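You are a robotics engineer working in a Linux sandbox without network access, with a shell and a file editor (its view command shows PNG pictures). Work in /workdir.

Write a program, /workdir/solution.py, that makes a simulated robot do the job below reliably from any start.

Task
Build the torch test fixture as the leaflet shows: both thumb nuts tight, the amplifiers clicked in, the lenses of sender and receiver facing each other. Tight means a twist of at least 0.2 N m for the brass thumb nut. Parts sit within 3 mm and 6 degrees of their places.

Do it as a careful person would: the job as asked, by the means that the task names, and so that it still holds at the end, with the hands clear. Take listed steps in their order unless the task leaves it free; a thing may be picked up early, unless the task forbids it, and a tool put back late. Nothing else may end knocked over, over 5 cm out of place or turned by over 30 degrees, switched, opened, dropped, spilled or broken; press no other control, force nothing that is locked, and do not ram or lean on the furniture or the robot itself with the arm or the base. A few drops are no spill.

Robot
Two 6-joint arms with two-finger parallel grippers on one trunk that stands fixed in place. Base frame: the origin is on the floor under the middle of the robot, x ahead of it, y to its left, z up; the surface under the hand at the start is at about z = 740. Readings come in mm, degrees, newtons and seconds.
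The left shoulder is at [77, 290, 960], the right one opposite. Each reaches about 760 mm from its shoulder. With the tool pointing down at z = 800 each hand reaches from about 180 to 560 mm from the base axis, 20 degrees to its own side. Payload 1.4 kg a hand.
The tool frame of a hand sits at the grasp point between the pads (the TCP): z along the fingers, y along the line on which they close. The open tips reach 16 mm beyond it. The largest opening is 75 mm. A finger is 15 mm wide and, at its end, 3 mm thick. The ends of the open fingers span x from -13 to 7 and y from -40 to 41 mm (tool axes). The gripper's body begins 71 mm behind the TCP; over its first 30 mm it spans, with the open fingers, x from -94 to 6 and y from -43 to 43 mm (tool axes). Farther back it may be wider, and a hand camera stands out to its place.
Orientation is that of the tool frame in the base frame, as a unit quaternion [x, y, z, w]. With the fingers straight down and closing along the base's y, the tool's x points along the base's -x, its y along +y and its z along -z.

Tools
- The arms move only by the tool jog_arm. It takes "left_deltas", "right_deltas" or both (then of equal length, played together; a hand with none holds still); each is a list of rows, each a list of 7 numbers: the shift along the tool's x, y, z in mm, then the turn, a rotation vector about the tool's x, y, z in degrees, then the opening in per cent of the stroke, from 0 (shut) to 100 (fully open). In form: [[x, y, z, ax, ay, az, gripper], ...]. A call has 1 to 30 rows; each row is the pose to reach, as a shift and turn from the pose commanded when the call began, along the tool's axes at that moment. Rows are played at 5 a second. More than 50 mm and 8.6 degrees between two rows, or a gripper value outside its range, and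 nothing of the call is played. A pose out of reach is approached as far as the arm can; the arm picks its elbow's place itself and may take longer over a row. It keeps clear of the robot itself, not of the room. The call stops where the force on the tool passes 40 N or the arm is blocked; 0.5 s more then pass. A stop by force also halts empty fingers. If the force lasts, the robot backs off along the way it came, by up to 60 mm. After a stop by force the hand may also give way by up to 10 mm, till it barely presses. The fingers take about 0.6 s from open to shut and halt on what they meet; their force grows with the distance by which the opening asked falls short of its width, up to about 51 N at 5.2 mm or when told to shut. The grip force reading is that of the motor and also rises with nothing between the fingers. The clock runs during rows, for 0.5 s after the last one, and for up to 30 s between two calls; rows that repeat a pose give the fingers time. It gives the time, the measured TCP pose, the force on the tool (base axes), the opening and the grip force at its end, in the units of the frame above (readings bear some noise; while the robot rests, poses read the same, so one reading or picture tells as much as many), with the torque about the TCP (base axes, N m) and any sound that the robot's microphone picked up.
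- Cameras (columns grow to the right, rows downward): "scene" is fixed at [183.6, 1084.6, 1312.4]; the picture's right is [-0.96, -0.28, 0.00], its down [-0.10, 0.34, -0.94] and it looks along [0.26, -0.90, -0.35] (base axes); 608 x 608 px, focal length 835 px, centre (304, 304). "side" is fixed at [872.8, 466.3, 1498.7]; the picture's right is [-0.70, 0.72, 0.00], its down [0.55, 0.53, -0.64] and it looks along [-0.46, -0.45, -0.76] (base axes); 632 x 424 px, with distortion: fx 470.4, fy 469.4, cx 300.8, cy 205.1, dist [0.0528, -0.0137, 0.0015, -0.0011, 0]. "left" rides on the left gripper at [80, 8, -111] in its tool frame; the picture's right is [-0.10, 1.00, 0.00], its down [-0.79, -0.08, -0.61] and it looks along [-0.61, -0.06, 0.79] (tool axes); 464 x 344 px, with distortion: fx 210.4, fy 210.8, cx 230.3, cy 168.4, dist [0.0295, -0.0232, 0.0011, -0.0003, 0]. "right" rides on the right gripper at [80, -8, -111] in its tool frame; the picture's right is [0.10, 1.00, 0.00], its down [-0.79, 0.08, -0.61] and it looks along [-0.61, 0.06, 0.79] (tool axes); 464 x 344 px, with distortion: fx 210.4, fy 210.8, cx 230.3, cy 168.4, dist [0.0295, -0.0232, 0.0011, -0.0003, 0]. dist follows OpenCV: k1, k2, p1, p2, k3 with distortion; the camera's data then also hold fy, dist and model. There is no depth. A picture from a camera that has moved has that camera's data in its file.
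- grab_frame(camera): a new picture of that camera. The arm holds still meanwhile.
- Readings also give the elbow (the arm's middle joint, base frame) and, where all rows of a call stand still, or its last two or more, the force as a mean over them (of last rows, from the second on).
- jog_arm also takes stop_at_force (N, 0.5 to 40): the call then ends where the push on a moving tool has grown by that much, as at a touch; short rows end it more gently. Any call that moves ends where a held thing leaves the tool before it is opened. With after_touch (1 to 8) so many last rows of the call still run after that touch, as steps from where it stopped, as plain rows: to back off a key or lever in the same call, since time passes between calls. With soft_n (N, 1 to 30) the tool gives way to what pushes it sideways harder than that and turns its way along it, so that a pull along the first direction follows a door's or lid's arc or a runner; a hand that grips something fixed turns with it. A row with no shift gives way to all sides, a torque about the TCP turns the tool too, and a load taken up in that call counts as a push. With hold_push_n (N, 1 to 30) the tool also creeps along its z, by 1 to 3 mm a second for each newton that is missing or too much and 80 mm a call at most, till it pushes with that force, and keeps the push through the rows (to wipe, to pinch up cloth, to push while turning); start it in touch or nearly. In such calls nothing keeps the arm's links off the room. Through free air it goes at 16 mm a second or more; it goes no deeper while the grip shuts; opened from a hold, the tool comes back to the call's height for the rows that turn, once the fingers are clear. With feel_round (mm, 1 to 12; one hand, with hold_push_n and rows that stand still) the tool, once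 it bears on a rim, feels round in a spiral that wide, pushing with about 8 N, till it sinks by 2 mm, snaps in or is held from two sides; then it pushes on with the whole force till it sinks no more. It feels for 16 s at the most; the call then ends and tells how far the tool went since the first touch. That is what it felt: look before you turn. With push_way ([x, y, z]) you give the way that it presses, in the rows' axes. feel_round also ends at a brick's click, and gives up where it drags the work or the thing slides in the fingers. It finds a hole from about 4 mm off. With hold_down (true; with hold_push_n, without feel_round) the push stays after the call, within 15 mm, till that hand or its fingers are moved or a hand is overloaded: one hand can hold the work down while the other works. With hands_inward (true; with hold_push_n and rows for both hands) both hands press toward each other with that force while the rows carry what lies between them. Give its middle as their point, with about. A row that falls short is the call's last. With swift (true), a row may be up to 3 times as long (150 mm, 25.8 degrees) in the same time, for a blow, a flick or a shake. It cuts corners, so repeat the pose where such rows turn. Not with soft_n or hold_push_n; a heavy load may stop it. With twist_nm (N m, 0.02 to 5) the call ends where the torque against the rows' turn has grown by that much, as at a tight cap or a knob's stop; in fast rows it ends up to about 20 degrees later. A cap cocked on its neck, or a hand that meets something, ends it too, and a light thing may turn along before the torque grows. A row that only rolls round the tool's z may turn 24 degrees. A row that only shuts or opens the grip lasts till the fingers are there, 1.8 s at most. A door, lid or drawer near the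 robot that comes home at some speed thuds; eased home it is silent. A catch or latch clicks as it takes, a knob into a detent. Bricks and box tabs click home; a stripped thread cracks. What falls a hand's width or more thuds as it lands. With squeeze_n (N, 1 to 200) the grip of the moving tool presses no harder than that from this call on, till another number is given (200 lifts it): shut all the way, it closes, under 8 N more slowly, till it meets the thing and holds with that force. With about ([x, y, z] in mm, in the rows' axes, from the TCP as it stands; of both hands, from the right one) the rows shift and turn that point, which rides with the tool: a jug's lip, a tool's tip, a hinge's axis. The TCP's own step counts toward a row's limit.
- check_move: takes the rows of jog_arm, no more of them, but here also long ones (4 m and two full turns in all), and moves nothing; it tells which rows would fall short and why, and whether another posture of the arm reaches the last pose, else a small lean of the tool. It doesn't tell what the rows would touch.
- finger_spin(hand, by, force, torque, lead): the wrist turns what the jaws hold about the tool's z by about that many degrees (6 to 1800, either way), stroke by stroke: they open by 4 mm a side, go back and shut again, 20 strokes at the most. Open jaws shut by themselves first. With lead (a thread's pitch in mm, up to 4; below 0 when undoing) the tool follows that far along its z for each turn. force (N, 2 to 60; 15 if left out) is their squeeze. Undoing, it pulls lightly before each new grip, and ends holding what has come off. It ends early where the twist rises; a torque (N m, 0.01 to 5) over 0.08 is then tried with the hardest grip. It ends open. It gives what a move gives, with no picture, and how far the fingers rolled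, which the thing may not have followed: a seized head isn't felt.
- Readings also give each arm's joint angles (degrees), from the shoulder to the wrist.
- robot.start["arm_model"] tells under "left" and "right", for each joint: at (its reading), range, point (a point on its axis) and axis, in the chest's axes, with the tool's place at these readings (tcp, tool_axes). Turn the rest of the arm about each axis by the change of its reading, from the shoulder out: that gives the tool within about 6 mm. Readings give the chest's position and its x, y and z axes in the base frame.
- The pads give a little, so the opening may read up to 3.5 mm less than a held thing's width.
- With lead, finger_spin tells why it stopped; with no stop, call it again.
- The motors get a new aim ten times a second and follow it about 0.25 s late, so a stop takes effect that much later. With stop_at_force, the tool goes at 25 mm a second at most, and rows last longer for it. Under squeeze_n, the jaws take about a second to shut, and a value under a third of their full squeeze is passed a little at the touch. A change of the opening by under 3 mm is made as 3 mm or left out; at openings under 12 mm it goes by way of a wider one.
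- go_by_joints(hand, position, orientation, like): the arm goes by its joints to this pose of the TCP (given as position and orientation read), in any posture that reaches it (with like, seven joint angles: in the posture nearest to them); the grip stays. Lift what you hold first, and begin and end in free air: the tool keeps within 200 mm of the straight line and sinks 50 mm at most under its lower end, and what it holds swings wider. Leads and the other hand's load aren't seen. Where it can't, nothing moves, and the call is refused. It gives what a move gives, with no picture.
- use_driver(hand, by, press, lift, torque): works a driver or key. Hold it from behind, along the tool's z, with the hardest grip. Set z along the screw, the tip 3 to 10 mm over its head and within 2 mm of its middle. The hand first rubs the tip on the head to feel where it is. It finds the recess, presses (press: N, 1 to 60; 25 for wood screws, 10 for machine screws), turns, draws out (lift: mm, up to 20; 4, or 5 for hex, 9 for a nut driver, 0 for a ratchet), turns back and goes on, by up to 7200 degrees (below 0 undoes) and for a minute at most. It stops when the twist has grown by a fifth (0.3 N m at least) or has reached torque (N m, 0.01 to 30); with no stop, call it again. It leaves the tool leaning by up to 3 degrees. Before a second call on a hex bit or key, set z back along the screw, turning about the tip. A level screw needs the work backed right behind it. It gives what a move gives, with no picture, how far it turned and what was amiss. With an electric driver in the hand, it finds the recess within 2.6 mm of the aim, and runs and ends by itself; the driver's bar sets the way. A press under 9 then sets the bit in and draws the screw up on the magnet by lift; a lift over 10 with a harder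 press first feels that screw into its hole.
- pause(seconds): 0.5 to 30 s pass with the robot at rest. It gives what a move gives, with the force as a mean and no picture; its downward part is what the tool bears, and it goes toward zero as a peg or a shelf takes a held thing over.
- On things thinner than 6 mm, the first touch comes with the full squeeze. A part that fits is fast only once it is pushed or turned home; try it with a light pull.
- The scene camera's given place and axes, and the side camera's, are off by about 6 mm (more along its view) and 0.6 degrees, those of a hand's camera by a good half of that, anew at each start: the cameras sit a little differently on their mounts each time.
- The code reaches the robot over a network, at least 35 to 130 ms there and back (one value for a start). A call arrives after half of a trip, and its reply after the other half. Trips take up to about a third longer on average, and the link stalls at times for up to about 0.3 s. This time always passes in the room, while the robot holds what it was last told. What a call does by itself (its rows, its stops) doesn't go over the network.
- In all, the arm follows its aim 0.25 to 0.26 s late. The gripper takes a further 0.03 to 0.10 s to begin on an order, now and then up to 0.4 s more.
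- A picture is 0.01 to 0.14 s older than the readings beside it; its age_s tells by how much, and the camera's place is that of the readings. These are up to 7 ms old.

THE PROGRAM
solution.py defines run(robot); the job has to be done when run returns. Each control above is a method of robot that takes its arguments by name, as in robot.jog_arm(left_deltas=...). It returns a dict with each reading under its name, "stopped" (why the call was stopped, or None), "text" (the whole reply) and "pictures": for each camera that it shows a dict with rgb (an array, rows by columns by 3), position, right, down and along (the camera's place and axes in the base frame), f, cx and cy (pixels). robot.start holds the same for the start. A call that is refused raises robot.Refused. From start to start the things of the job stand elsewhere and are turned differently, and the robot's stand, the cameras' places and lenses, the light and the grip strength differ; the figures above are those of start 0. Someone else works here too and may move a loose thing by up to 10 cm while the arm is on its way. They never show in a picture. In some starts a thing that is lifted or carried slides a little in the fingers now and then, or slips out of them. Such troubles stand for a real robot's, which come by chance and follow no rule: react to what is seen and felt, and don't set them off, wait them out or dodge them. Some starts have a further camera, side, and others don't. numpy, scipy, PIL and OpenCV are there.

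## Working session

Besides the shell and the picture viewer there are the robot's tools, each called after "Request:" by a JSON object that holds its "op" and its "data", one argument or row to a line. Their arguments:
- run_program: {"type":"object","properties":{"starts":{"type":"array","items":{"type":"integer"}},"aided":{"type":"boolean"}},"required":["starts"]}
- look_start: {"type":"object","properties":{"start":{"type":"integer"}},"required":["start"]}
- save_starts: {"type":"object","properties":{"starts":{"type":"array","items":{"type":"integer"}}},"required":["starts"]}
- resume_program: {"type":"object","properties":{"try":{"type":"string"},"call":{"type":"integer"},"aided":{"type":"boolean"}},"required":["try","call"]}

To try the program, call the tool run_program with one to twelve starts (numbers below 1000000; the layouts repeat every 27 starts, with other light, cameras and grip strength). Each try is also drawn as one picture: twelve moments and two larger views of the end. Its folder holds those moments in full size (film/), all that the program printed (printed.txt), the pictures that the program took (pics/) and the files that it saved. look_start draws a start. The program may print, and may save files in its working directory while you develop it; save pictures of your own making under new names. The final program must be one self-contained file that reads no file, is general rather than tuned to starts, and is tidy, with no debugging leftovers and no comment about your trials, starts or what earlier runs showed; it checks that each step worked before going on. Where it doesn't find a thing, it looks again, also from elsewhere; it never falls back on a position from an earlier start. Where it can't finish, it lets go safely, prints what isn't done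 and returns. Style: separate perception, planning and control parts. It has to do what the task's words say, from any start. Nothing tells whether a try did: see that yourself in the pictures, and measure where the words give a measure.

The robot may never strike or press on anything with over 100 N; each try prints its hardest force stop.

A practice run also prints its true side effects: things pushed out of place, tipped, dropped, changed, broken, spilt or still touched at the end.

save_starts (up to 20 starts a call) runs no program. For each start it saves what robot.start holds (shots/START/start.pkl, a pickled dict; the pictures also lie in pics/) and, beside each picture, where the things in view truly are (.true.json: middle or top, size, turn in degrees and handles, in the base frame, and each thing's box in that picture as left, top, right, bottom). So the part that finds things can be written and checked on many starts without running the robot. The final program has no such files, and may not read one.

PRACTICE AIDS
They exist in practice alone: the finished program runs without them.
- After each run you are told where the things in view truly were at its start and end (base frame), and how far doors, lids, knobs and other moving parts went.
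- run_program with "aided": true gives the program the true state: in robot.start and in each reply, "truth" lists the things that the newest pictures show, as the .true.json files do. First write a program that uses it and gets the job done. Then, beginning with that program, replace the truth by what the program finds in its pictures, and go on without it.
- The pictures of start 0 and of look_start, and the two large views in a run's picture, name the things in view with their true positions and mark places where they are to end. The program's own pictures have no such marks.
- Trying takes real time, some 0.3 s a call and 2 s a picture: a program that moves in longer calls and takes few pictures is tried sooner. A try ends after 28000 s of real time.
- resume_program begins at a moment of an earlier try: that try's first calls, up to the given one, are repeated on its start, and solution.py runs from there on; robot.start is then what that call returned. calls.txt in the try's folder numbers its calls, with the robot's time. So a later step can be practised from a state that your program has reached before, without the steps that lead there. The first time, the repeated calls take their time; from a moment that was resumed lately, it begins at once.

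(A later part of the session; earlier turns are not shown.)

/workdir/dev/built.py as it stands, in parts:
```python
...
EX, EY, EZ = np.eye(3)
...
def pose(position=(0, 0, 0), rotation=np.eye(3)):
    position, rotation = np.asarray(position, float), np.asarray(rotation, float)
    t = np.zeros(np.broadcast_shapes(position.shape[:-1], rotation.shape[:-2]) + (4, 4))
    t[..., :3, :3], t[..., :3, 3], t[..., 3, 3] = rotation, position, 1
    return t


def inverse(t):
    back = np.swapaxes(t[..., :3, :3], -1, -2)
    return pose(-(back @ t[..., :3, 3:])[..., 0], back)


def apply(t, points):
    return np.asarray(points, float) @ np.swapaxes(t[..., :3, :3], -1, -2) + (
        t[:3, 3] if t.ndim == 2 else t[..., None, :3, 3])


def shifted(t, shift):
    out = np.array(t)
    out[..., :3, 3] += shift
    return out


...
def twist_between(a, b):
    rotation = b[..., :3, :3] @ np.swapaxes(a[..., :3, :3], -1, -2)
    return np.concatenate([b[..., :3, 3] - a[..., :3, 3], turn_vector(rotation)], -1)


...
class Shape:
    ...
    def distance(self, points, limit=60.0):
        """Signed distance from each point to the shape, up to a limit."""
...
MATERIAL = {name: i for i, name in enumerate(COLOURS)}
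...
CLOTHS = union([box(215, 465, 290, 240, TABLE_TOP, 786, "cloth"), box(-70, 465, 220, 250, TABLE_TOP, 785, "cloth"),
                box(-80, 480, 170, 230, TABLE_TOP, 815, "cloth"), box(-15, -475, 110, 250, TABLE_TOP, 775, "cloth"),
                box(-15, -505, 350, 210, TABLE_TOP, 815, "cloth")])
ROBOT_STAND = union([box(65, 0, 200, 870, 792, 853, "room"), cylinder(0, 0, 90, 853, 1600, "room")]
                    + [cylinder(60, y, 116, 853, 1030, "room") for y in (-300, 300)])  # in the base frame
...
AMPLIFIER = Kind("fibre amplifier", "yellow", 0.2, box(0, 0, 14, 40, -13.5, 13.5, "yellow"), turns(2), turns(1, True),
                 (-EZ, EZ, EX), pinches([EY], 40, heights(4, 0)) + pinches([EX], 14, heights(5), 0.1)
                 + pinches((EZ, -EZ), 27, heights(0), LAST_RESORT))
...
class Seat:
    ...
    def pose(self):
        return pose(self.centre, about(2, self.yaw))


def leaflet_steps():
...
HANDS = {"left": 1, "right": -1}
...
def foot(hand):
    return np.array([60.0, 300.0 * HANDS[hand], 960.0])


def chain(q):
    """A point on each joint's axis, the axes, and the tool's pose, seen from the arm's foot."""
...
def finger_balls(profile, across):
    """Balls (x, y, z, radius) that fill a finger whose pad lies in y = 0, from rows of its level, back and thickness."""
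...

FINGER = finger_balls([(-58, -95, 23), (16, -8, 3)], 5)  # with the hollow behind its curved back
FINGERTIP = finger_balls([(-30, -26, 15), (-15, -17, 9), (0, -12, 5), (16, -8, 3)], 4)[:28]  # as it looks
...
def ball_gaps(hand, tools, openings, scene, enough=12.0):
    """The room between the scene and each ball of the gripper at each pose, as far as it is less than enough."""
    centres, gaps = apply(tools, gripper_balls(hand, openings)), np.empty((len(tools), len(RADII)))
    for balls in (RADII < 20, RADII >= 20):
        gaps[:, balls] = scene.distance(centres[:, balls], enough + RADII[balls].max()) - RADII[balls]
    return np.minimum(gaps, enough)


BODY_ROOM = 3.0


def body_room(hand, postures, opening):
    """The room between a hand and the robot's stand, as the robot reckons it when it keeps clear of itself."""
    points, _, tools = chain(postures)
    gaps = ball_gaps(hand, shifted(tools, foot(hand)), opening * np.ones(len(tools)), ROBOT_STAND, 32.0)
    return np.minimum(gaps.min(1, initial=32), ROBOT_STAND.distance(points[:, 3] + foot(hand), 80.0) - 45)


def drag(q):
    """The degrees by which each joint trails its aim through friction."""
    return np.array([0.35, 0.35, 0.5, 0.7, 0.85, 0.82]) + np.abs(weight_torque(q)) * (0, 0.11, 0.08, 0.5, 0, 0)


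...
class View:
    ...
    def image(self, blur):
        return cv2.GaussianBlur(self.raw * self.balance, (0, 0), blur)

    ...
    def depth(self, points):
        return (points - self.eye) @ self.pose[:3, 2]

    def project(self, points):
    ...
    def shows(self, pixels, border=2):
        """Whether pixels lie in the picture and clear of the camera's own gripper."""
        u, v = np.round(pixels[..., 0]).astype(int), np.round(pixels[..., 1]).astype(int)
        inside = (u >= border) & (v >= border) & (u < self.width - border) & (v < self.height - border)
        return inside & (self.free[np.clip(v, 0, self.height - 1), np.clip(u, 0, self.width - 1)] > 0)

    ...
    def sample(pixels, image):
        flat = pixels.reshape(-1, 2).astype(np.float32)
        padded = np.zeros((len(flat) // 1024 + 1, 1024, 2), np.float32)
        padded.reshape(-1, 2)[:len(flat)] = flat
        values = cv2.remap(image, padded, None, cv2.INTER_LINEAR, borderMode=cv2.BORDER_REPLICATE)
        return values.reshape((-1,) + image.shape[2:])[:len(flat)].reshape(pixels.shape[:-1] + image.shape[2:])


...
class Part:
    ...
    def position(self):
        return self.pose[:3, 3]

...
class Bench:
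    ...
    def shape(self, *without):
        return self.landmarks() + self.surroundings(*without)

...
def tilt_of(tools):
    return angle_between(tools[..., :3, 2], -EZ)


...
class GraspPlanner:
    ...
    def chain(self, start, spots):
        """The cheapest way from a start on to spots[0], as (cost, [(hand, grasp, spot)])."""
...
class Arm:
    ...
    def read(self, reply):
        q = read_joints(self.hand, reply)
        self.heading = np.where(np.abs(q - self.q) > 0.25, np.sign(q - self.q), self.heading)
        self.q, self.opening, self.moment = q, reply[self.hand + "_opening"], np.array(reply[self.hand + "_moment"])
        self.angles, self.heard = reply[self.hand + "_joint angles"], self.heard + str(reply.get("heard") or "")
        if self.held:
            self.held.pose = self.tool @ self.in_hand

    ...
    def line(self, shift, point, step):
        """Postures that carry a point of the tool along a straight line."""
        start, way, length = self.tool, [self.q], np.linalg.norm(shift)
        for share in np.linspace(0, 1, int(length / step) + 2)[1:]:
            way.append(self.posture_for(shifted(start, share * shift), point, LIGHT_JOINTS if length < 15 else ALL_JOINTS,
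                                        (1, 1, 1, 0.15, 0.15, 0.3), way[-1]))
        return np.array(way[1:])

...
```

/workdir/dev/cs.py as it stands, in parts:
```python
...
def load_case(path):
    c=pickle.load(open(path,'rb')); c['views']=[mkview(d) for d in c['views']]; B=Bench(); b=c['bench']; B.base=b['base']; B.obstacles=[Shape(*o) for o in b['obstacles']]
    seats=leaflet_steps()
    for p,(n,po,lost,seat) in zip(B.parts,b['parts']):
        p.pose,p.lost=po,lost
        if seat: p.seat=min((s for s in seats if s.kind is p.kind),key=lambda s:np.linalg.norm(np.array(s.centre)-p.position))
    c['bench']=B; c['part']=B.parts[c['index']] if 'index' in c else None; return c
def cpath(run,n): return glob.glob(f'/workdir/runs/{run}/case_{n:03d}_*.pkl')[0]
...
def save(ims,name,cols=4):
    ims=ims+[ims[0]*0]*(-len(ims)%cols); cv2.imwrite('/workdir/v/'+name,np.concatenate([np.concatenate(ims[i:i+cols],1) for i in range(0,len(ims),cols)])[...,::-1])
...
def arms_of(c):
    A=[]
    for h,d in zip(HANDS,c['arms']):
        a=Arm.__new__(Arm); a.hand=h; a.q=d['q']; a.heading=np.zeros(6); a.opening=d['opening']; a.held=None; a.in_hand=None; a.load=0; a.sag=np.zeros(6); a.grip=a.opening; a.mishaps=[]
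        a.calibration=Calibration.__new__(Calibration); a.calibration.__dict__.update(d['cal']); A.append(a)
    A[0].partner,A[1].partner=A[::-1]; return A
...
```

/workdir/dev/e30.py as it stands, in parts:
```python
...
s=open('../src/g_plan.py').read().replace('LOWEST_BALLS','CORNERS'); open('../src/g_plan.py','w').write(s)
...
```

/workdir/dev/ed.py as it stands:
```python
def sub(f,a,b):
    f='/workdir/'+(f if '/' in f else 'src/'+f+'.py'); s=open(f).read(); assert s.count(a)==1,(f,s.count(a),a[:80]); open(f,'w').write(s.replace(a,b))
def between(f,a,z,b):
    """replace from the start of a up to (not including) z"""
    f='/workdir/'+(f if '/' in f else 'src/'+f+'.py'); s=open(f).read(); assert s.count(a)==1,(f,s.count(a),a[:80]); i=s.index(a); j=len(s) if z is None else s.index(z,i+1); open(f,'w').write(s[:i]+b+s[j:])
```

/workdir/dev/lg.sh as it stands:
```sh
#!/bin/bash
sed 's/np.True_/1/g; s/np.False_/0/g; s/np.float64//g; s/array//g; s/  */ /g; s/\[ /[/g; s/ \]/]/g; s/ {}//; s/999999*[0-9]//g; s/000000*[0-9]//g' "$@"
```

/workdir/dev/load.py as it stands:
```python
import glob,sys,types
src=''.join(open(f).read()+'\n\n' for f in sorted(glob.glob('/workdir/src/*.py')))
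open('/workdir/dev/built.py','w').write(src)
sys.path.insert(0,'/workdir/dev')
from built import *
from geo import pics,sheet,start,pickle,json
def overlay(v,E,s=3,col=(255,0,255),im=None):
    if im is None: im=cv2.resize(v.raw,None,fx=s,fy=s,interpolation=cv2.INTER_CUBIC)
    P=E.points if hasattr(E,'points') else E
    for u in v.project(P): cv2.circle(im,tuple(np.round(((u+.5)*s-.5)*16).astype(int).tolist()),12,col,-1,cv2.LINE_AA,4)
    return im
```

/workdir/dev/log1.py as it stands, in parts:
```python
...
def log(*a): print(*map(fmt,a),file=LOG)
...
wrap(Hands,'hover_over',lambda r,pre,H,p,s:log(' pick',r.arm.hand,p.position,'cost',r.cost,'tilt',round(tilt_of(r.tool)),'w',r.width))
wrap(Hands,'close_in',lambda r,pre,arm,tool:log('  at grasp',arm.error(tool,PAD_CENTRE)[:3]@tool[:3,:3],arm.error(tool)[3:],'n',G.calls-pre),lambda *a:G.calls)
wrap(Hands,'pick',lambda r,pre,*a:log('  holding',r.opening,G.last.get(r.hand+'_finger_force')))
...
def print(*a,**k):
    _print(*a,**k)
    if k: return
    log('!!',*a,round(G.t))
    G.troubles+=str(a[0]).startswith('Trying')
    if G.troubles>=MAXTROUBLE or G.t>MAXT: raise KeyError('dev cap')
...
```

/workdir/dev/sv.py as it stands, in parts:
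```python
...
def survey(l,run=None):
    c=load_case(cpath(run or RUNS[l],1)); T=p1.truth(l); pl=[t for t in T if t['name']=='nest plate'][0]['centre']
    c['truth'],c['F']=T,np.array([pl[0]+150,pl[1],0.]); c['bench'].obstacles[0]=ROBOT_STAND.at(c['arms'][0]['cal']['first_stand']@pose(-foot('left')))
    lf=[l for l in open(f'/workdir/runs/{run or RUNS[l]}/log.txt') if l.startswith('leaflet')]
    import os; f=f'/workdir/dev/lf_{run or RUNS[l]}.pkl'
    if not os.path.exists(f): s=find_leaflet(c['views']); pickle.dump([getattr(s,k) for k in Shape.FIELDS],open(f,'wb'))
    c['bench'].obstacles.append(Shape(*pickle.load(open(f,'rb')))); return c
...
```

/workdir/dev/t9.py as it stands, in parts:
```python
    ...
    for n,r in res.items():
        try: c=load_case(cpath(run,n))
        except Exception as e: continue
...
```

```bash
cd /workdir/dev; export OMP_NUM_THREADS=1; sed -i "s/        try: c=load_case(cpath(run,n))/        try: c=load_case(cpath(run,n)); c['arms']/" t9.py; python3 t9.py 2>&1 | cut -c1-200
```

```text
019_start55 14 lifier 15.0 w39 min 3.0 touch at depth 6.0 [ 6. 20. 16.] [-45.9  34.7 770.9] p0.9 p5.1 S1:9.2/6
019_start55 27 lifier 15.0 w39 min 3.9 touch at depth 6.0 [ 6.  20.1 16. ] [-46.6  34.5 771.8] p0.5 p0.7
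019_start55 28 lifier 15.0 w39 min 3.4 touch at depth 6.0 [ 6.  20.1 16. ] [-46.   34.5 771.2] p4.6 S1:8.7/6
019_start56 12 lifier 15.0 w39 min 3.7 touch at depth 6.0 [ 6.  20.1 16. ] [-45.1  35.1 771.7] p4.5 S1:7.5/6
019_start58 19 lifier 15.0 w13 min 5.8 touch at depth 6.0 [-94.   7. -60.] [-35.4 -80.6 846.8] p4.4 S1:10.6/6
020_start82 10 buffer 115.0 w14 min 0.9 touch at depth 31.0 [  6.   -9.9 -30. ] [  1.5 113.1 805.9] p8.6 S1:32.4/31
020_start82 77 lifier 15.0 w39 min 4.4 touch at depth 6.0 [ 6. 20. 16.] [-47.8  34.7 772.3] p4.9 S1:9.5/6
020_start82 89 lifier 85.0 w39 min 2.9 touch at depth 6.0 [-36.   25.5  -8. ] [-14.7 110.4 810.7] p1.7 p1.6
020_start82 90 lifier 85.0 w39 min 1.9 touch at depth 6.0 [-36.   25.5  -8. ] [-13.7 110.5 809.9] p5.6 S1:10.4/6
020_start83 58 lifier 15.0 w39 min 1.5 touch at depth 6.0 [-28.   25.5  -2. ] [-13.5  40.2 790.3] p4.5 S1:8.0/6
020_start83 64 d nest 12 w49 min 0.6 touch at depth 11.5 [  6. -25.  16.] [ 41.2   6.9 790.6] p-0.1 p0.1
020_start83 65 d nest 12 w49 min 0.5 touch at depth 11.5 [  6. -25.  16.] [ 41.2   7.1 790.5] p-0.7 p5.4 S1:10.6/11.5
020_start84 44 lifier 15.0 w39 min 5.3 touch at depth 6.0 [-94.  20. -60.] [ 36.6  34.6 865.8] p5.2 S1:10.1/6
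020_start84 56 lifier 85.0 w39 min -5.8 touch at depth -11.0 [-28.   25.5  -2. ] [-12.2 110.6 791.4] p-1.3 p-1.8
020_start84 57 lifier 85.0 w39 min -5.7 touch at depth -12.0 [-28.   25.5  -2. ] [-11.4 110.6 790.3] p-4.4 p-0.1
020_start84 58 lifier 85.0 w39 min -5.8 touch at depth -14.5 [-26.   25.5   0. ] [-13.2 110.5 787.9] p-4.6 p-0.3
020_start84 59 lifier 85.0 w39 min -5.8 touch at depth -14.5 [-26.   25.5   0. ] [-13.1 110.5 787.9] p-4.8 p-1.3
020_start84 60 lifier 85.0 w39 min -5.6 touch at depth -7.0 [-30.   25.5  -4. ] [-11.5 110.7 795.2] p1.8 p0.5
020_start84 65 lifier 85.0 w39 min -0.9 touch at depth 5.0 [-36.   25.5  -8. ] [-11.5 110.4 807.1] p4.4 S1:10.1/6
020_start84 69 d nest 12 w49 min -3.4 touch at depth 5.0 [  6. -25.  16.] [ 41.1  13.7 783.8] p4.8 S1:6.3/11.5
020_start85 7 buffer -35.0 w15 min -1.5 touch at depth 19.0 [-32.  -10.3  -6. ] [ 32.4 -36.5 793.1] p8.4 S1:27.5/31
020_start86 13 buffer 115.0 w14 min -1.7 touch at depth 39.5 [-32.    7.5  -6. ] [ 31.  114.3 789.6] p8.5 S1:44.7/43
020_start86 40 lifier 15.0 w39 min 1.0 touch at depth 6.0 [-28.  -20.1  -2. ] [-13.   -4.9 790.1] p5.0 S1:8.4/6
020_start87 12 buffer -35.0 w14 min -1.8 touch at depth 18.0 [-30.    7.5  -4. ] [ 30.3 -35.4 792.2] p6.5 S1:26.6/31
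020_start88 68 lifier 15.0 w39 min 3.6 touch at depth 6.0 [  6.  -19.9  16. ] [-46.4  -5.2 771.6] p3.5 S1:10.3/6
020_start88 81 lifier 85.0 w39 min -5.2 touch at depth -7.5 [-30.   25.6  -4. ] [-11.1 109.8 794.6] p1.3 p-2.0
020_start88 82 lifier 85.0 w39 min -5.1 touch at depth -7.5 [-30.   25.6  -4. ] [-11.1 109.6 794.8] p-1.0 p-2.4
020_start88 88 lifier 85.0 w39 min -3.4 touch at depth -2.0 [-32.   25.4  -6. ] [-12.8 110.2 800.4] p5.7 S1:11.3/6
020_start88 92 d nest 12 w49 min -3.3 touch at depth 5.0 [  6.  -24.8  16. ] [ 40.9  10.2 783.6] p1.1 p1.0
020_start88 93 d nest 12 w49 min -3.4 touch at depth 5.0 [  6.  -24.8  16. ] [ 41.    9.7 784. ] p6.1 S1:7.7/11.5
020_start88 122  gauge 68 w32 min -5.2 touch at depth 32.0 [ 6.  16.4 16. ] [ 25.5  81.6 827.3] p10.4 S1:34.8/60
020_start88 134 c post -100.3 w17 min 0.3 touch at depth 14.0 [-54.    9.1 -24. ] [ 23.9 -91.5 827.7] p6.2 S1:14.7/14
020_start90 41 lifier 15.0 w39 min 4.8 touch at depth 6.0 [  6.  -20.1  16. ] [-46.2  -4.9 772.8] p1.3 p1.9
020_start90 42 lifier 15.0 w39 min 4.6 touch at depth 6.0 [  6.  -20.1  16. ] [-45.6  -4.9 772.5] p-0.0 p1.2
020_start90 43 lifier 15.0 w39 min 4.6 touch at depth 6.0 [  6.  -20.1  16. ] [-45.6  -4.9 772.6] p3.8 S1:10.1/6
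020_start90 66 d nest 12 w48 min -3.5 touch at depth 3.5 [ 6.  24.6 16. ] [ 41.   13.1 782.1] p4.8 S0:5.8/11.5 p5.0 S1:6.1/11.5
020_start91 10 buffer 115.0 w14 min 0.8 touch at depth 31.0 [  6. -10. -28.] [  2.3 113.1 804.8] p10.2 S1:33.6/31
020_start91 56 lifier 15.0 w39 min 3.3 touch at depth 6.0 [ 6.  19.9 16. ] [-46.6  34.8 771.2] p5.0 S1:8.6/6
020_start91 73 lifier 85.0 w39 min 0.3 touch at depth 6.0 [-38.   29.6 -10. ] [-14.  114.7 808.3] p5.6 S1:8.7/6
020_start92 5 buffer -35.0 w14 min -2.8 touch at depth 27.0 [-32.   16.9 -10. ] [ 31.5 -34.2 801.2] p0.6 p0.4
020_start92 6 buffer -35.0 w14 min -2.9 touch at depth 27.0 [-32.   16.9 -10. ] [ 31.4 -34.1 801.4] p1.7 p6.8 S1:31.0/31
020_start92 14 buffer 115.0 w14 min -0.1 touch at depth 42.0 [-28.    9.9  -2. ] [ 30.8 116.8 792. ] p7.8 S1:43.5/43
020_start92 52 lifier 15.0 w39 min 0.5 touch at depth 6.0 [-28.  -25.4  -2. ] [-12.5 -10.4 789.7] p1.5 p1.7
020_start92 53 lifier 15.0 w39 min -0.1 touch at depth 4.0 [-28.   19.9  -2. ] [-12.   35.  788.3] p-0.4 p3.5 S1:7.2/6
020_start92 65 lifier 85.0 w39 min -5.5 touch at depth -11.0 [-30.   25.4  -4. ] [-11.5 110.3 791.4] p-5.3 p-3.8
020_start92 66 lifier 85.0 w39 min -6.0 touch at depth -14.0 [-28.   25.4  -2. ] [-12.9 110.4 788.5] p-6.5 p-4.9
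020_start92 67 lifier 85.0 w39 min -5.9 touch at depth -14.0 [-28.   25.4  -2. ] [-12.7 110.5 788.1] p-5.9 p-4.1
020_start92 68 lifier 85.0 w39 min -6.0 touch at depth -14.5 [-28.   25.4  -2. ] [-12.7 110.5 787.8] p-8.5 p-7.1
020_start92 69 lifier 85.0 w39 min -6.0 touch at depth -14.5 [-28.   25.4  -2. ] [-12.6 110.6 787.9] p-9.0 p-7.1
020_start92 74 lifier 85.0 w39 min -5.2 touch at depth -11.5 [-28.   25.4  -2. ] [-12.9 110.5 790.7] p-2.6 p-0.8
020_start92 75 lifier 85.0 w39 min -5.2 touch at depth -13.0 [-28.   25.4  -2. ] [-12.  110.6 789.3] p-4.4 p-2.2
020_start92 76 lifier 85.0 w39 min -5.3 touch at depth -13.0 [-28.   25.4  -2. ] [-11.9 110.6 789.1] p-4.9 p-2.3
020_start92 77 lifier 85.0 w39 min -5.4 touch at depth -13.5 [-28.   25.4  -2. ] [-11.8 110.6 789. ] p-6.4 p-2.2
020_start92 78 lifier 85.0 w39 min -5.8 touch at depth -13.5 [-28.   25.4  -2. ] [-11.6 110.6 788.7] p-4.4 p-2.1
020_start92 83 lifier 85.0 w13 min 5.4 touch at depth 6.0 [-94.   7. -60.] [-35.3 -11.8 846.2] p3.7 S1:7.7/6
020_start92 87 d nest 12 w48 min 0.6 touch at depth 11.5 [ -6.  -24.6  16. ] [ 40.7  18.4 790.6] p6.8 S1:12.0/11.5
```

```bash
cd /workdir; for s in 82 83 84 86 88 90 91 92; do echo "-- $s"; awk '/^== /{k=$2} k=="ampl" && /^ pick|at grasp|carried|SEATED|^!!/' runs/020_start$s/log.txt | dev/lg.sh | sed 's/cost [0-9.]* //; s/carried//; s/at grasp//; s/\] \[.*//' | cut -c1-60 | head -9 | tr '\n' '|'; echo; done
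cd dev; export OMP_NUM_THREADS=1; cat > t10.py <<'EOF'
from cs import *
pts=np.array([(x,y,z) for z in np.arange(-58,16.1,2) for x in np.arange(-96,7,1.) for y in (0.5,3,6,10,15,20)])
inside=(pts[:,0]>np.interp(pts[:,2],[-58,16],[-95,-8]))&(pts[:,1]<np.interp(pts[:,2],[-58,16],[23,3])); pts=pts[inside]
# true clearance of the hull when the part was on the ground: from in_hand right after picks
for f in sorted(glob.glob('/workdir/runs/019_*/log.txt')+glob.glob('/workdir/runs/020_*/log.txt')):
    run=f.split('/')[-2]; L=open(f).read().split('\n'); ls=None
    for i,l in enumerate(L):
        m=re.match(r'  sight#(\d+)',l)
        if m: ls=int(m[1])
        if l.startswith('  at grasp') and L[i+1].startswith('  held#'):
            try: c=load_case(cpath(run,int(re.match(r'  held#(\d+)',L[i+1])[1]))); c0=pickle.load(open(cpath(run,ls),'rb')); c['arms']
            except Exception: continue
            p=c['part']; place=c0['result']; a=min(arms_of(c),key=lambda a:np.linalg.norm(a.tool[:3,3]-p.position)); o=''
            for ih in (c['in_hand'],c['result']):
                if ih is None: continue
                tool=place@inverse(ih); P=np.r_[pts+(0,a.opening/2,0),(pts+(0,a.opening/2,0))*(1,-1,1)]; P=P[P[:,2]<5]; d=c['bench'].shape(p).distance(apply(tool,P),20.); o+=f' {d.min():.1f} {P[np.argmin(d)]}'; mn=d.min()
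            if mn<3: print(run,p.kind.name[-6:],'tilt %.0f'%tilt_of(tool),'back %.0f'%np.degrees(np.arcsin(tool[2,0])),o,l[10:40])
EOF
python3 t10.py
```

```text
-- 82
 pick right [-219 -206 752] tilt 12 w 40|  [0.8 -0.7 -0.5|  True to [-170 -160 755] tilt 3 over 11.38| pick right [-171 -162 755] tilt 35 w 40|  [-0.7 1.3 1.8|  True to [-150 0.0 762] tilt 56 over 15.14| pick right [-151 -0.9 762] tilt 15 w 40|  [0.1 -1.1 -1.9|  False to [-41.8 15.0 776] tilt 16 over 12.58|
-- 83
 pick right [98.5 -173 752] tilt 39 w 40|  [0.6 0.9 1.2|  False to [-110 -0.0 762] tilt 37 over 10.99|  False to [-110 0.0 762] tilt 28 over 3.86|  True to [-110 -0.0 762] tilt 51 over 38.2|!! Trying again: the arm did not arrive 1280|  True to [-170 240 755] tilt 39 over 11.96| pick left [-170 239 755] tilt 35 w 40|  [0.1 -1.1 1.6|
-- 84
 pick right [-22.7 -262 755] tilt 5 w 40|  [-1.2 2.8 -0.1|  True to [-110 0.0 755] tilt 4 over 9.66| pick right [-111 -4.2 755] tilt 35 w 40|  [-0.6 -0.3 1.7|  True to [-110 0.0 762] tilt 56 over 16.53| pick right [-110 -1.4 762] tilt 10 w 40|  [-0.2 0.6 1.7|  True to [-41.8 15.0 776] tilt 12 over 12.46|
-- 86
 pick left [-88.0 30.9 755] tilt 0 w 40|  [1.5 1.8 0.5|  True to [-110 120 755] tilt 12 over 11.21| pick left [-110 120 755] tilt 40 w 40|  [-4.6 5.8 3.0|  True to [-110 0.0 762] tilt 51 over 16.65| pick left [-110 2.6 762] tilt 0 w 40|  [0.0 0.4 0.2|  True to [-41.8 15.0 776] tilt 2 over 11.37|
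-- 88
 pick right [-118 -300 753] tilt 35 w 40|  [-1.2 0.3 0.9|  True to [-41.8 15.0 776] tilt 39 over 13.23| SEATED ampl [0.2 0.2 0.0] 0 TRUE[-0.2 0.0 0.5] t0/0 y90| pick right [-212 -211 752] tilt 15 w 40|  [2.1 -0.1 -0.3|  True to [-150 -160 755] tilt 1 over 12.24| pick right [-154 -159 755] tilt 35 w 40|  [1.4 -1.3 1.5|
-- 90
 pick left [-216 68.6 752] tilt 34 w 40|  [-0.1 0.3 1.6|  True to [-41.8 15.0 776] tilt 39 over 14.8| SEATED ampl [0.3 0.1 0.0] 0 TRUE[-0.2 0.0 0.5] t0/0 y90| pick left [-217 -27.1 752] tilt 13 w 40|  [-2.1 -4.0 1.1|  True to [-150 160 755] tilt 7 over 8.76| pick left [-153 159 755] tilt 35 w 40|  [0.1 3.8 2.2|
-- 91
 pick right [-95.8 -182 755] tilt 0 w 40|  [1.4 -2.4 0.5|  True to [-150 -120 755] tilt 1 over 10.61| pick right [-153 -120 755] tilt 35 w 40|  [-0.1 1.4 1.5|  True to [-170 0.0 762] tilt 56 over 13.51| pick right [-171 0.9 762] tilt 20 w 40|  [-1.6 0.4 -0.2|  False to [-41.8 15.0 776] tilt 19 over 7.79|
-- 92
 pick right [-136 -304 753] tilt 10 w 40|  [1.3 1.6 0.4|  True to [-110 0.0 755] tilt 6 over 13.06| pick left [-112 1.7 755] tilt 0 w 40|  [1.0 1.6 -1.3|  True to [-150 160 755] tilt 1 over 9.71| pick left [-156 160 755] tilt 35 w 40|  [0.4 0.6 1.6|  True to [-110 -0.0 762] tilt 54 over 14.92|
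019_start55 lifier tilt 36 back 36  -4.7 [-40.  -29.5 -12. ] -4.6 [-42.  -29.5 -14. ]  [0.4 2.1 3.3] [-0.6 0.4 -0.3]
019_start56 ceiver tilt 6 back 6  -6.6 [-92.  -32.1 -56. ] -4.0 [-92.  -27.1 -56. ]  [0.6 -3.2 0.1] [0.7 2.0 -0.1]
019_start58 lifier tilt 26 back 24  -2.8 [-62.   25.4 -30. ] -2.9 [-62.   25.4 -30. ]  [-0.9 1.7 1.5] [0.1 0.5 0.3] 
019_start58 lifier tilt 10 back 10  -0.6 [-24.  -25.4   2. ] -0.5 [-22.  -25.4   4. ]  [0.7 1.7 -0.0] [0.1 0.3 0.4] 
019_start58 lifier tilt 36 back 36  -5.3 [-35.   19.9 -20. ] -5.2 [-39.   19.9 -14. ]  [0.8 -1.3 1.3] [0.1 0.5 0.0] 
020_start81  plate tilt 35 back 35  -2.0 [-38.  -33.8 -10. ] -1.8 [-36.  -33.8  -8. ]  [-1.2 -1.0 -0.0] [-0.1 1.0 -0
020_start82 buffer tilt 6 back -6  -3.4 [-71.  -17.4 -38. ] -2.9 [-71.   13.3 -38. ]  [-1.5 1.9 1.5] [0.1 0.5 0.1] 
020_start82  plate tilt 35 back 35  -0.1 [-50.   33.9 -20. ] -0.2 [-50.   33.9 -20. ]  [-1.4 -0.5 0.3] [-0.1 0.3 -0.
020_start82 lifier tilt 36 back 36  -0.6 [-78.  -34.5 -44. ] -1.5 [-78.  -29.4 -44. ]  [-0.7 1.3 1.8] [-0.2 0.0 -0.1
020_start82 lifier tilt 36 back 36  -4.9 [-43.  -25.5 -14. ] -4.7 [-42. -20. -14.]  [-2.4 -2.5 0.8] [-0.0 0.8 -0.
020_start83 buffer tilt 3 back 3  -0.9 [-31.    7.4  -4. ] 0.0 [-31.    7.4  -4. ]  [1.0 -2.1 0.6] [-0.1 0.3 -0.2
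020_start84 lifier tilt 4 back 4  -1.3 [-36.  -19.9  -8. ] -1.0 [-33.  -22.4  -6. ]  [-1.2 2.8 -0.1] [-0.1 0.3 0.1
020_start84 lifier tilt 35 back 35  -5.0 [-45.  -19.9 -16. ] -4.9 [-45.  -19.9 -16. ]  [-0.6 -0.3 1.7] [-0.1 -0.1 -0
020_start84 lifier tilt 36 back 36  -4.6 [-55.   29.4 -24. ] -4.6 [-55.   29.4 -24. ]  [-0.5 -0.7 1.5] [0.6 0.3 -0.2
020_start85 buffer tilt 0 back -0  -0.3 [-80.   13.3 -46. ] 0.0 [-80.   13.3 -46. ]  [0.9 1.0 0.0] [0.2 0.0 0.1] n
020_start85 buffer tilt 12 back 12  -2.1 [-40.   16.9 -12. ] -3.5 [-40.   16.9 -12. ]  [-1.0 -0.4 0.2] [0.0 -0.0 0.3
020_start85 buffer tilt 6 back -6  -2.1 [-46.   -9.9 -18. ] -1.9 [-46.   -7.4 -18. ]  [1.3 1.8 1.2] [-0.2 0.5 0.0] 
020_start85 buffer tilt 36 back 36  2.3 [-22.    7.4   4. ] 2.1 [-22.   12.9   4. ]  [0.6 -1.9 -0.4] [0.1 0.2 -0.4
020_start86 buffer tilt 15 back -15  -2.5 [-61.   17.3 -30. ] -2.1 [-62.   17.3 -30. ]  [-0.1 0.2 0.6] [-0.1 -0.3 0.0
020_start87 buffer tilt 12 back 12  -2.6 [-36.   13.1  -8. ] -2.7 [-36.   13.1  -8. ]  [0.0 -0.5 0.4] [-1.0 -1.5 -0.
020_start88 buffer tilt 24 back -24  -0.7 [-57.   17.1 -26. ] -0.6 [-57.   17.1 -26. ]  [0.4 0.9 -0.1] [0.0 -0.1 -0.0
020_start88 mb nut tilt 5 back 4  2.3 [-22.  -12.9   4. ] 1.4 [-22.  -12.9   4. ]  [1.3 -1.6 0.5] [0.9 -1.2 -0.4
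020_start88 lifier tilt 37 back 36  0.1 [-22.  -25.4   4. ] -0.4 [-22.  -25.4   4. ]  [-1.2 0.3 0.9] [-0.1 -0.1 0.0
020_start88 lifier tilt 13 back -10  -8.1 [-64.  -29.4 -32. ] -8.2 [-62.  -29.4 -30. ]  [2.1 -0.1 -0.3] [0.2 1.3 0.4]
020_start90 buffer tilt 41 back 41  -0.0 [-22.    7.4   4. ] -1.5 [-55.   16.9 -24. ]  [1.0 -2.9 -0.4] [0.4 0.6 0.2]
020_start90 lifier tilt 32 back 31  1.6 [-22.  -25.6   4. ] 2.2 [-22.  -25.6   4. ]  [-0.1 0.3 1.6] [1.1 2.1 -0.1]
020_start90 lifier tilt 36 back 36  -1.6 [-76.  -34.5 -42. ] -2.0 [-76.  -34.5 -42. ]  [-0.3 -1.0 2.1] [-0.1 0.0 -0.
020_start91  plate tilt 35 back 35  -1.8 [-38.  -33.9 -10. ] -2.1 [-36.   28.4  -8. ]  [-1.7 -1.9 -0.2] [0.1 0.9 -0.
020_start91 lifier tilt 35 back 35  -4.6 [-47.  -29.4 -18. ] -4.5 [-47.  -29.4 -18. ]  [-0.1 1.4 1.5] [-0.4 0.4 0.0]
020_start91 lifier tilt 8 back 3  -4.3 [-90.  -39.5 -54. ] -2.6 [-90.  -39.5 -54. ]  [-0.9 -0.1 0.5] [0.2 0.4 -0.1
020_start92 buffer tilt 0 back -0  -6.2 [-71.    7.5 -38. ] -6.8 [-71.    7.5 -38. ]  [1.9 -2.0 1.1] [-0.1 0.6 -0.2
020_start92 lifier tilt 35 back 35  -4.3 [-50.  -19.9 -20. ] -4.0 [-50.  -19.9 -20. ]  [-0.3 1.1 1.8] [-0.6 0.2 0.3]
```

```bash
cd /workdir/dev; export OMP_NUM_THREADS=1; cat > t11.py <<'EOF'
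from cs import *
XB=(-95,-85,-75,-65,-55)
def hull(xb,op):
    z=np.arange(-58,8.1,1.5); P=np.array([(np.interp(k,[-58,16],[xb,-8]),op/2+f*np.interp(k,[-58,16],[23,3]),k) for k in z for f in np.linspace(0,1,6)]); return np.r_[P,P*(1,-1,1)]
def rise(sc,tool,op):
    o=[]
    for xb in XB:
        P=apply(tool,hull(xb,op)); H=np.arange(-15,40,1.); d=sc.distance(P[None]+H[:,None,None]*EZ,3.).min(1); hit=np.flatnonzero(d<0); o.append(H[hit[-1]] if len(hit) else -15)
    return np.array(o)
for f in sorted(glob.glob('/workdir/runs/019_*/log.txt')+glob.glob('/workdir/runs/020_*/log.txt')):
    run=f.split('/')[-2]; L=open(f).read().split('\n'); ls=lh=None
    for i,l in enumerate(L):
        m=re.match(r'  sight#(\d+)',l)
        if m: ls=int(m[1])
        m=re.match(r'  held#(\d+)',l)
        if m: lh=int(m[1])
        try:
          if l.startswith('  at grasp') and L[i+1].startswith('  held#'):
            c=load_case(cpath(run,int(re.match(r'  held#(\d+)',L[i+1])[1]))); c0=pickle.load(open(cpath(run,ls),'rb'))
            p=c['part']; a=min(arms_of(c),key=lambda a:np.linalg.norm(a.tool[:3,3]-p.position)); tool=c0['result']@inverse(c['in_hand']); B=c['bench']
            B.obstacles=[]; B.parts=[q for q in B.parts if q.seat]; r=rise(B.shape(p)[B.shape(p).material!=MATERIAL['cloth']],tool,a.opening)
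            if r[0]>2: print('pick',run[-2:],p.kind.name[-6:],'back %.0f'%np.degrees(np.arcsin(tool[2,0])),r,l[10:27])
          m=re.match(r'  peck (\d) .* end \[(\S+) (\S+) (\S+)',l)
          if m:
            c=load_case(cpath(run,lh)); p=c['part']
            if p.kind is not AMPLIFIER: continue
            ih=c['result'] if c['result'] is not None else c['in_hand']; a=min(arms_of(c),key=lambda a:np.linalg.norm(a.tool[:3,3]-p.position)); B=c['bench']
            seat=min((s for s in leaflet_steps() if s.kind is p.kind),key=lambda s:np.linalg.norm(np.array(s.centre[:2])-p.position[:2]))
            now=a.tool@ih; home=min(B.base@seat.pose@p.kind.symmetries,key=lambda h:np.linalg.norm(twist_between(h,now)[3:])); e=np.array(m.groups()[1:],float)
            tool=shifted(home@inverse(ih),seat.travel*EZ-e); r=rise(B.shape(p),tool,a.opening)
            if r[0]>-5: print('peck',run[-2:],m[1],e,r)
        except KeyError: pass
EOF
python3 t11.py
```

```text
pick 82 lifier back 35 [ 5.  3.  0. -3. -6.]  [-2.4 -2.5 0.8] 
peck 83 1 [-0.1 -0.3  4.5] [ -3.  -6.  -9. -13. -15.]
pick 84 lifier back 35 [ 6.  3.  0. -4. -6.]  [-0.6 -0.3 1.7] 
pick 84 lifier back 35 [ 5.  3.  0. -3. -6.]  [-0.5 -0.7 1.5] 
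peck 84 0 [ 0.4  3.4 -1.3] [ 8.  7.  4.  1. -4.]
peck 84 0 [ 0.3  3.  -1.8] [ 9.  6.  5.  0. -4.]
peck 84 0 [-0.1  4.1 -4.4] [ 8.  6.  3.  0. -4.]
peck 84 0 [ 5.3 -0.6 -0.1] [ 9.  6.  3. -1. -7.]
peck 84 0 [-1.5  4.1 -4.6] [ 9.  8.  5.  2. -1.]
peck 84 0 [ 9.6 -2.6 -0.3] [  6.   4.  -1.  -5. -13.]
peck 84 0 [ 0.9  4.6 -4.8] [ 6.  5.  3. -1. -4.]
peck 84 0 [-3.7  4.5 -1.3] [14. 13. 10.  8.  5.]
peck 84 0 [ 2.8 -2.9  1.8] [ 8.  7.  2. -2. -8.]
peck 84 0 [0.8 2.1 0.5] [ 8.  5.  4. -1. -7.]
peck 84 1 [ 0.3 -0.2  4.4] [  2.  -3.  -9. -15. -15.]
peck 86 1 [-1.   0.9  5. ] [ -2.  -3.  -6. -10. -14.]
peck 88 0 [ 1.2 -0.6  1.3] [10.  8.  5.  1. -5.]
peck 88 0 [-3.4 -1.6 -2. ] [11. 10.  7.  4. -1.]
peck 88 0 [ 2.6  1.5 -1. ] [ 6.  3.  0. -3. -9.]
peck 88 0 [-4.3 -3.8 -2.4] [12.  9.  7.  4.  0.]
peck 88 1 [ 0.7 -0.9  5.7] [  9.   6.   1.  -5. -15.]
pick 91 lifier back 35 [ 5.  2. -1. -5. -6.]  [-0.1 1.4 1.5] [
peck 91 1 [-0.7 -1.6  5.6] [  1.  -6. -12. -15. -15.]
peck 92 0 [-0.7 -0.1 -0.4] [ -4.  -6.  -9. -12. -15.]
peck 92 1 [-1.7 -1.1  3.5] [  0.  -2.  -4.  -8. -11.]
pick 92 lifier back 34 [ 5.  1. -2. -5. -6.]  [-0.3 1.1 1.8] [
peck 92 0 [-3.1  2.8 -5.3] [ 8.  6.  5.  2. -3.]
peck 92 0 [-1.1  2.  -3.8] [ 9.  6.  5.  2. -3.]
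peck 92 0 [-1.9  1.5 -6.5] [ 8.  6.  4.  1. -2.]
peck 92 0 [-2.9  2.3 -4.9] [10.  9.  6.  4.  0.]
peck 92 0 [-2.2  2.6 -5.9] [ 8.  7.  5.  2. -1.]
peck 92 0 [-1.4  2.1 -4.1] [10.  9.  7.  4.  0.]
peck 92 0 [-2.3  2.7 -8.5] [ 6.  5.  3.  0. -3.]
peck 92 0 [-5.7  2.1 -7.1] [10.  9.  7.  5.  2.]
peck 92 0 [-5.1  2.7 -9. ] [ 8.  7.  5.  2. -1.]
peck 92 0 [-3.   3.2 -7.1] [ 9.  7.  4.  3. -2.]
peck 92 0 [-0.5  3.4 -2.6] [ 8.  6.  3.  0. -4.]
peck 92 0 [ 2.1  1.8 -0.8] [ 8.  6.  3. -1. -7.]
peck 92 0 [-1.5  2.5 -4.4] [10.  7.  6.  3. -2.]
peck 92 0 [-2.1  2.9 -2.2] [12. 11.  8.  5.  2.]
peck 92 0 [-0.8  2.7 -4.9] [ 9.  7.  4.  1. -2.]
peck 92 0 [ 0.4  2.1 -2.3] [11.  8.  7.  4. -1.]
peck 92 0 [-1.2  3.1 -6.4] [ 7.  6.  4.  1. -3.]
peck 92 0 [-0.3  1.8 -2.2] [11. 10.  7.  4. -1.]
peck 92 0 [-2.3  3.1 -4.4] [11.  9.  6.  5.  0.]
peck 92 0 [-2.9  4.3 -2.1] [13. 12.  9.  7.  3.]
```

```bash
cd /workdir/dev; export OMP_NUM_THREADS=1; cat > e33.py <<'EOF'
from ed import *
sub('c_arm','FINGER = finger_balls([(-58, -95, 23), (16, -8, 3)], 5)','FINGER = finger_balls([(-58, -67, 23), (16, -8, 3)], 5)')
between('c_arm','BODY_ROOM = 3.0','def drag','''BODY_ROOM = 3.0
FINGER_BACKS = np.array([(x, y, z) for x, z in np.linspace((-22, 4), (-95, -58), 6) for y in (-40, -20, 0, 20, 40)])


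def body_room(hand, postures, opening):
    """The room between a hand and the robot's stand, as the robot reckons it when it keeps clear of itself."""
    points, _, tools = chain(postures)
    tools, wrists = shifted(tools, foot(hand)), points[:, 3] + foot(hand)
    gaps = np.c_[ball_gaps(hand, tools, opening * np.ones(len(tools)), ROBOT_STAND, 32.0),
                 ROBOT_STAND.distance(apply(tools, FINGER_BACKS), 32.0), ROBOT_STAND.distance(wrists, 80.0) - 45]
    return gaps.min(1)


''')
EOF
python3 e33.py; time python3 vj.py
```

```text
 0  bu:20 bu:30 bu:25 bu:30 pl:30 nu:25/135 nu:60/75 am2:20 am2(c12w40):60 ne:30 ho:30 ga:40 po:25 po:55 re3(c9w26):25 se2(c7w31):60 t=15
 1  bu:25 bu:35 bu:30 bu2:25 pl:30 nu:30/105 nu2(c7w26):25/120 [ampl FAIL loose T88 [-216. -205.]] [ampl FAIL loose T90 [  -6. -252.]] ne:30 ho:40 ga:35 po2:25 po:45 re:25 se:15 t=13
 2  bu:0 bu:20 bu:5 bu:5 pl:10 nu:20/195 nu2(c6w26):50/195 am2:0 am2(c14w27):60 ne:5 ho2(c6w42):50 ga:20 po:5 po:0 re:20 se:0 t=17
 3  bu:15 bu:20 bu:0 bu:35 pl:30 nu:15/195 nu:35/150 am2(c11w40):60 am2(c12w40):60 ne:25 ho:25 ga:25 po:15 po:15 re:15 se:5 t=11
 4  bu:0 bu:45 bu2(c6w16):40 bu2(c7w16):40 pl:0 nu:0/195 nu:5/195 am2:0 am2(c12w40):60 ne:0 ho:0 ga:20 po:15 po:10 re:25 se2:15 t=32
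 5  bu:0 bu:0 bu:0 bu:5 pl:0 nu:25/195 [nut FAIL reach T180 [122. 279.]]/195 am2(c11w40):60 am2(c11w40):60 ne:0 ho:5 ga:25 po:5 po:0 re:5 se:10 t=20
 6  bu:0 bu:0 bu:5 bu2(c6w16):50 pl:0 nu:0/195 nu2(c6w26):40/195 am2(c11w40):60 [ampl FAIL reach T90 [  11. -220.]] ne:10 ho:0 ga2(c6w33):45 po:10 po2:50 re:25 se3(c6w25):0 t=47
 7  bu:0 bu:25 bu:20 bu:45 pl:20 nu:20/150 nu:5/195 am:40 am2(c11w40):60 ne:15 ho:30 ga:30 po:10 po:0 re2:50 se:0 t=14
 8  bu:20 bu:15 bu:10 bu:30 pl:20 nu:10/195 nu:25/120 am(c10w40):60 am2(c11w40):60 ne:30 ho:20 ga2(c7w33):45 po:20 po2(c8w66):50 re:20 se2(c6w31):60 t=21
 9  bu:20 bu:10 bu:5 bu2(c6w16):50 pl:15 nu:5/195 [nut FAIL reach T180 [120.  56.]]/120 am:40 am2(c11w40):60 ne:20 ho:15 ga:40 po:25 po:15 re2:25 se:15 t=24
10  bu:30 bu:30 bu:20 bu2(c6w16):30 pl:35 nu:25/135 nu:45/105 am2(c11w40):60 am2(c11w40):60 ne:35 ho:35 ga:40 po:25 po:15 re:30 se:10 t=14
11  bu:0 bu:5 bu:0 bu:15 pl:0 nu:0/195 nu:10/180 am2(c11w40):60 am2(c12w40):60 ne:25 ho:5 ga:30 po:15 po:5 re:30 se2(c6w26):50 t=18
12  bu:30 bu:25 bu:15 bu:35 pl:25 nu:20/150 nu2(c6w26):45/90 am2(c12w40):60 [ampl FAIL loose T90 [-92. -38.]] ne:25 [hold FAIL leaflet T90 [166. 180.]] ga:30 po:35 po:35 re2:35 se:15 t=23
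13  bu:30 bu:30 bu:35 bu2(c6w16):50 pl:40 nu:25/135 nu:30/105 am2(c12w40):60 am3(c14w40):60 ne:35 ho:35 ga:40 po:25 [post FAIL reach T90 [  53. -326.]] re:30 se:20 t=26
14  bu:15 bu:10 bu:5 bu:20 pl:5 nu:5/195 nu:20/135 am2(c11w40):60 am2(c11w40):60 ne:15 ho2(c6w42):50 ga:25 po:30 po:60 re:30 se:15 t=16
15  bu:25 bu:15 bu:10 bu:30 pl:25 nu:10/195 nu:30/120 am(c9w40):60 am2(c11w40):60 ne:30 ho2(c6w42):50 ga:60 po:20 po:5 re:20 se2:50 t=18
16  bu:25 bu:30 bu:20 bu:45 pl:35 nu:25/135 nu:45/105 am(c9w40):60 am2(c11w40):60 ne:35 ho:35 ga:40 po:30 po:15 re:30 se:15 t=10
17  bu:25 bu:25 bu:20 bu2(c6w16):45 pl:35 nu:25/135 nu2(c7w26):60/105 am2(c12w40):60 [ampl FAIL reach T97 [ 94. 101.]] ne:30 ho:30 ga:40 po:25 po:15 re2(c6w31):25 se2:15 t=27
18  bu:25 bu:20 bu:15 bu2(c6w16):30 pl:40 nu:15/165 nu:30/105 am2(c12w40):60 am2(c12w40):60 ne:25 ho:30 [gaug FAIL reach T86 [ -24. -357.]] po:40 po:30 re2:40 se:30 t=20
19  bu:20 bu:35 bu:25 bu:45 pl:45 nu:30/120 nu:50/120 am2(c11w40):60 [ampl FAIL reach T109 [  98. -109.]] ne:25 ho:40 ga:35 po:30 po2(c7w66):50 re:25 se3(c8w26):10 t=26
20  bu:5 bu:0 bu:0 bu2(c6w16):50 pl:0 nu:0/195 nu2(c6w26):50/195 am2(c11w40):60 am2(c12w40):60 ne:0 ho:5 ga:15 po:20 po:10 re2:20 [send FAIL seated T67 [106.  37.]] t=34
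21  bu:15 bu:10 bu:10 bu2(c6w16):40 pl:5 nu:5/195 nu:20/135 am(c9w40):60 am2(c11w40):60 ne:5 ho:15 ga:15 po:30 po:20 re:35 se2:50 t=24
22  bu:15 bu:50 bu:50 bu2(c7w16):50 pl:5 nu:5/195 nu:20/150 am2(c11w40):60 am3(c14w40):60 ne:15 ho:10 ga:30 po:10 po:10 re:10 se:0 t=29
23  bu:25 bu:30 bu:25 bu:50 pl:35 nu:25/105 nu:45/105 am(c9w40):60 am3(c15w40):60 ne:35 ho:60 ga2(c8w33):55 po:30 po:15 re3(c9w26):30 se:20 t=15
24  bu:0 bu:5 bu:15 bu:5 pl:0 nu:0/195 nu2(c6w26):50/195 am2(c12w40):60 am2(c13w27):60 ne:0 ho:0 ga:20 po:5 po:0 re:5 [send FAIL reach T67 [-224.  -80.]] t=34
25  bu:10 bu:10 bu:5 bu2(c7w16):50 pl:15 nu:5/195 nu:20/195 am2(c6w40):5 am2(c12w40):60 ne:15 ho:15 ga:25 po:10 po:10 re:5 se:60 t=23
26  bu:35 bu:30 bu:25 bu:40 pl:30 nu:25/120 nu:40/75 am2(c6w40):20 am2(c12w40):60 ne:30 [hold FAIL reach T90 [ 54. 346.]] ga:50 po:45 po:55 re3(c9w26):55 [send FAIL reach T67 [ 102. -242.]] t=28
real	5m9.571s
user	9m42.556s
sys	0m11.187s
```

```bash
cd /workdir/dev; export OMP_NUM_THREADS=1; cat > t12.py <<'EOF'
from sv import *
xs,ys,zs=np.arange(-260,380,4.),np.arange(-620,620,4.),np.arange(742,830,3.)
G=np.stack(np.meshgrid(xs,ys,zs,indexing='ij'),-1); keep=np.abs(G[...,1])>280; P=G[keep]
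ims=[]
for ls in ((0,7,13,19),(5,12,18,26)):
  no=np.zeros(len(P)); yes=np.zeros(len(P))
  for l in ls:
    c=survey(l)
    for v in c['views']:
        im=v.image(0.8)+1; h,s,val=cv2.split(cv2.cvtColor(im,cv2.COLOR_RGB2HSV)); pale=((s<0.3)&(val>120)).astype(np.float32); col=((s>0.3)|(val<70)).astype(np.float32)
        px=v.project(P); ok=v.shows(px)&(v.depth(P)>60)&(v.depth(P)<(500 if v.camera in HANDS else 3000))
        no+=v.sample(px,pale)*ok; yes+=v.sample(px,col)*ok
  occ=np.zeros(G.shape[:3],bool); occ[keep]=(no<0.08*yes+0.3)&(yes>2.5)
  H=np.where(occ.any(2),(occ*zs).max(2)-740,0); np.save(f'/tmp/H{ls[0]}.npy',H)
  im=cv2.applyColorMap(np.uint8(np.clip(H*4,0,255)),cv2.COLORMAP_JET)[...,::-1].copy(); im[H==0]=255; im=cv2.resize(im,None,fx=4,fy=4,interpolation=cv2.INTER_NEAREST)
  for s in range(len(CLOTHS)):
      c0,h=CLOTHS.centre[s],CLOTHS.half[s]; cv2.rectangle(im,(int(c0[1]-h[1]+620),int(c0[0]-h[0]+260)),(int(c0[1]+h[1]+620),int(c0[0]+h[0]+260)),(0,0,0),1)
  for y in range(-600,601,50): cv2.putText(im,str(y),(y+610,12),0,0.35,(0,0,0)); cv2.line(im,(y+620,14),(y+620,22),(0,0,0))
  for x in range(-250,351,50): cv2.putText(im,str(x),(600,x+264),0,0.35,(0,0,0))
  ims.append(im)
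save(ims,'t7.png',1)
EOF
python3 t12.py
```

```text
(no output)
```

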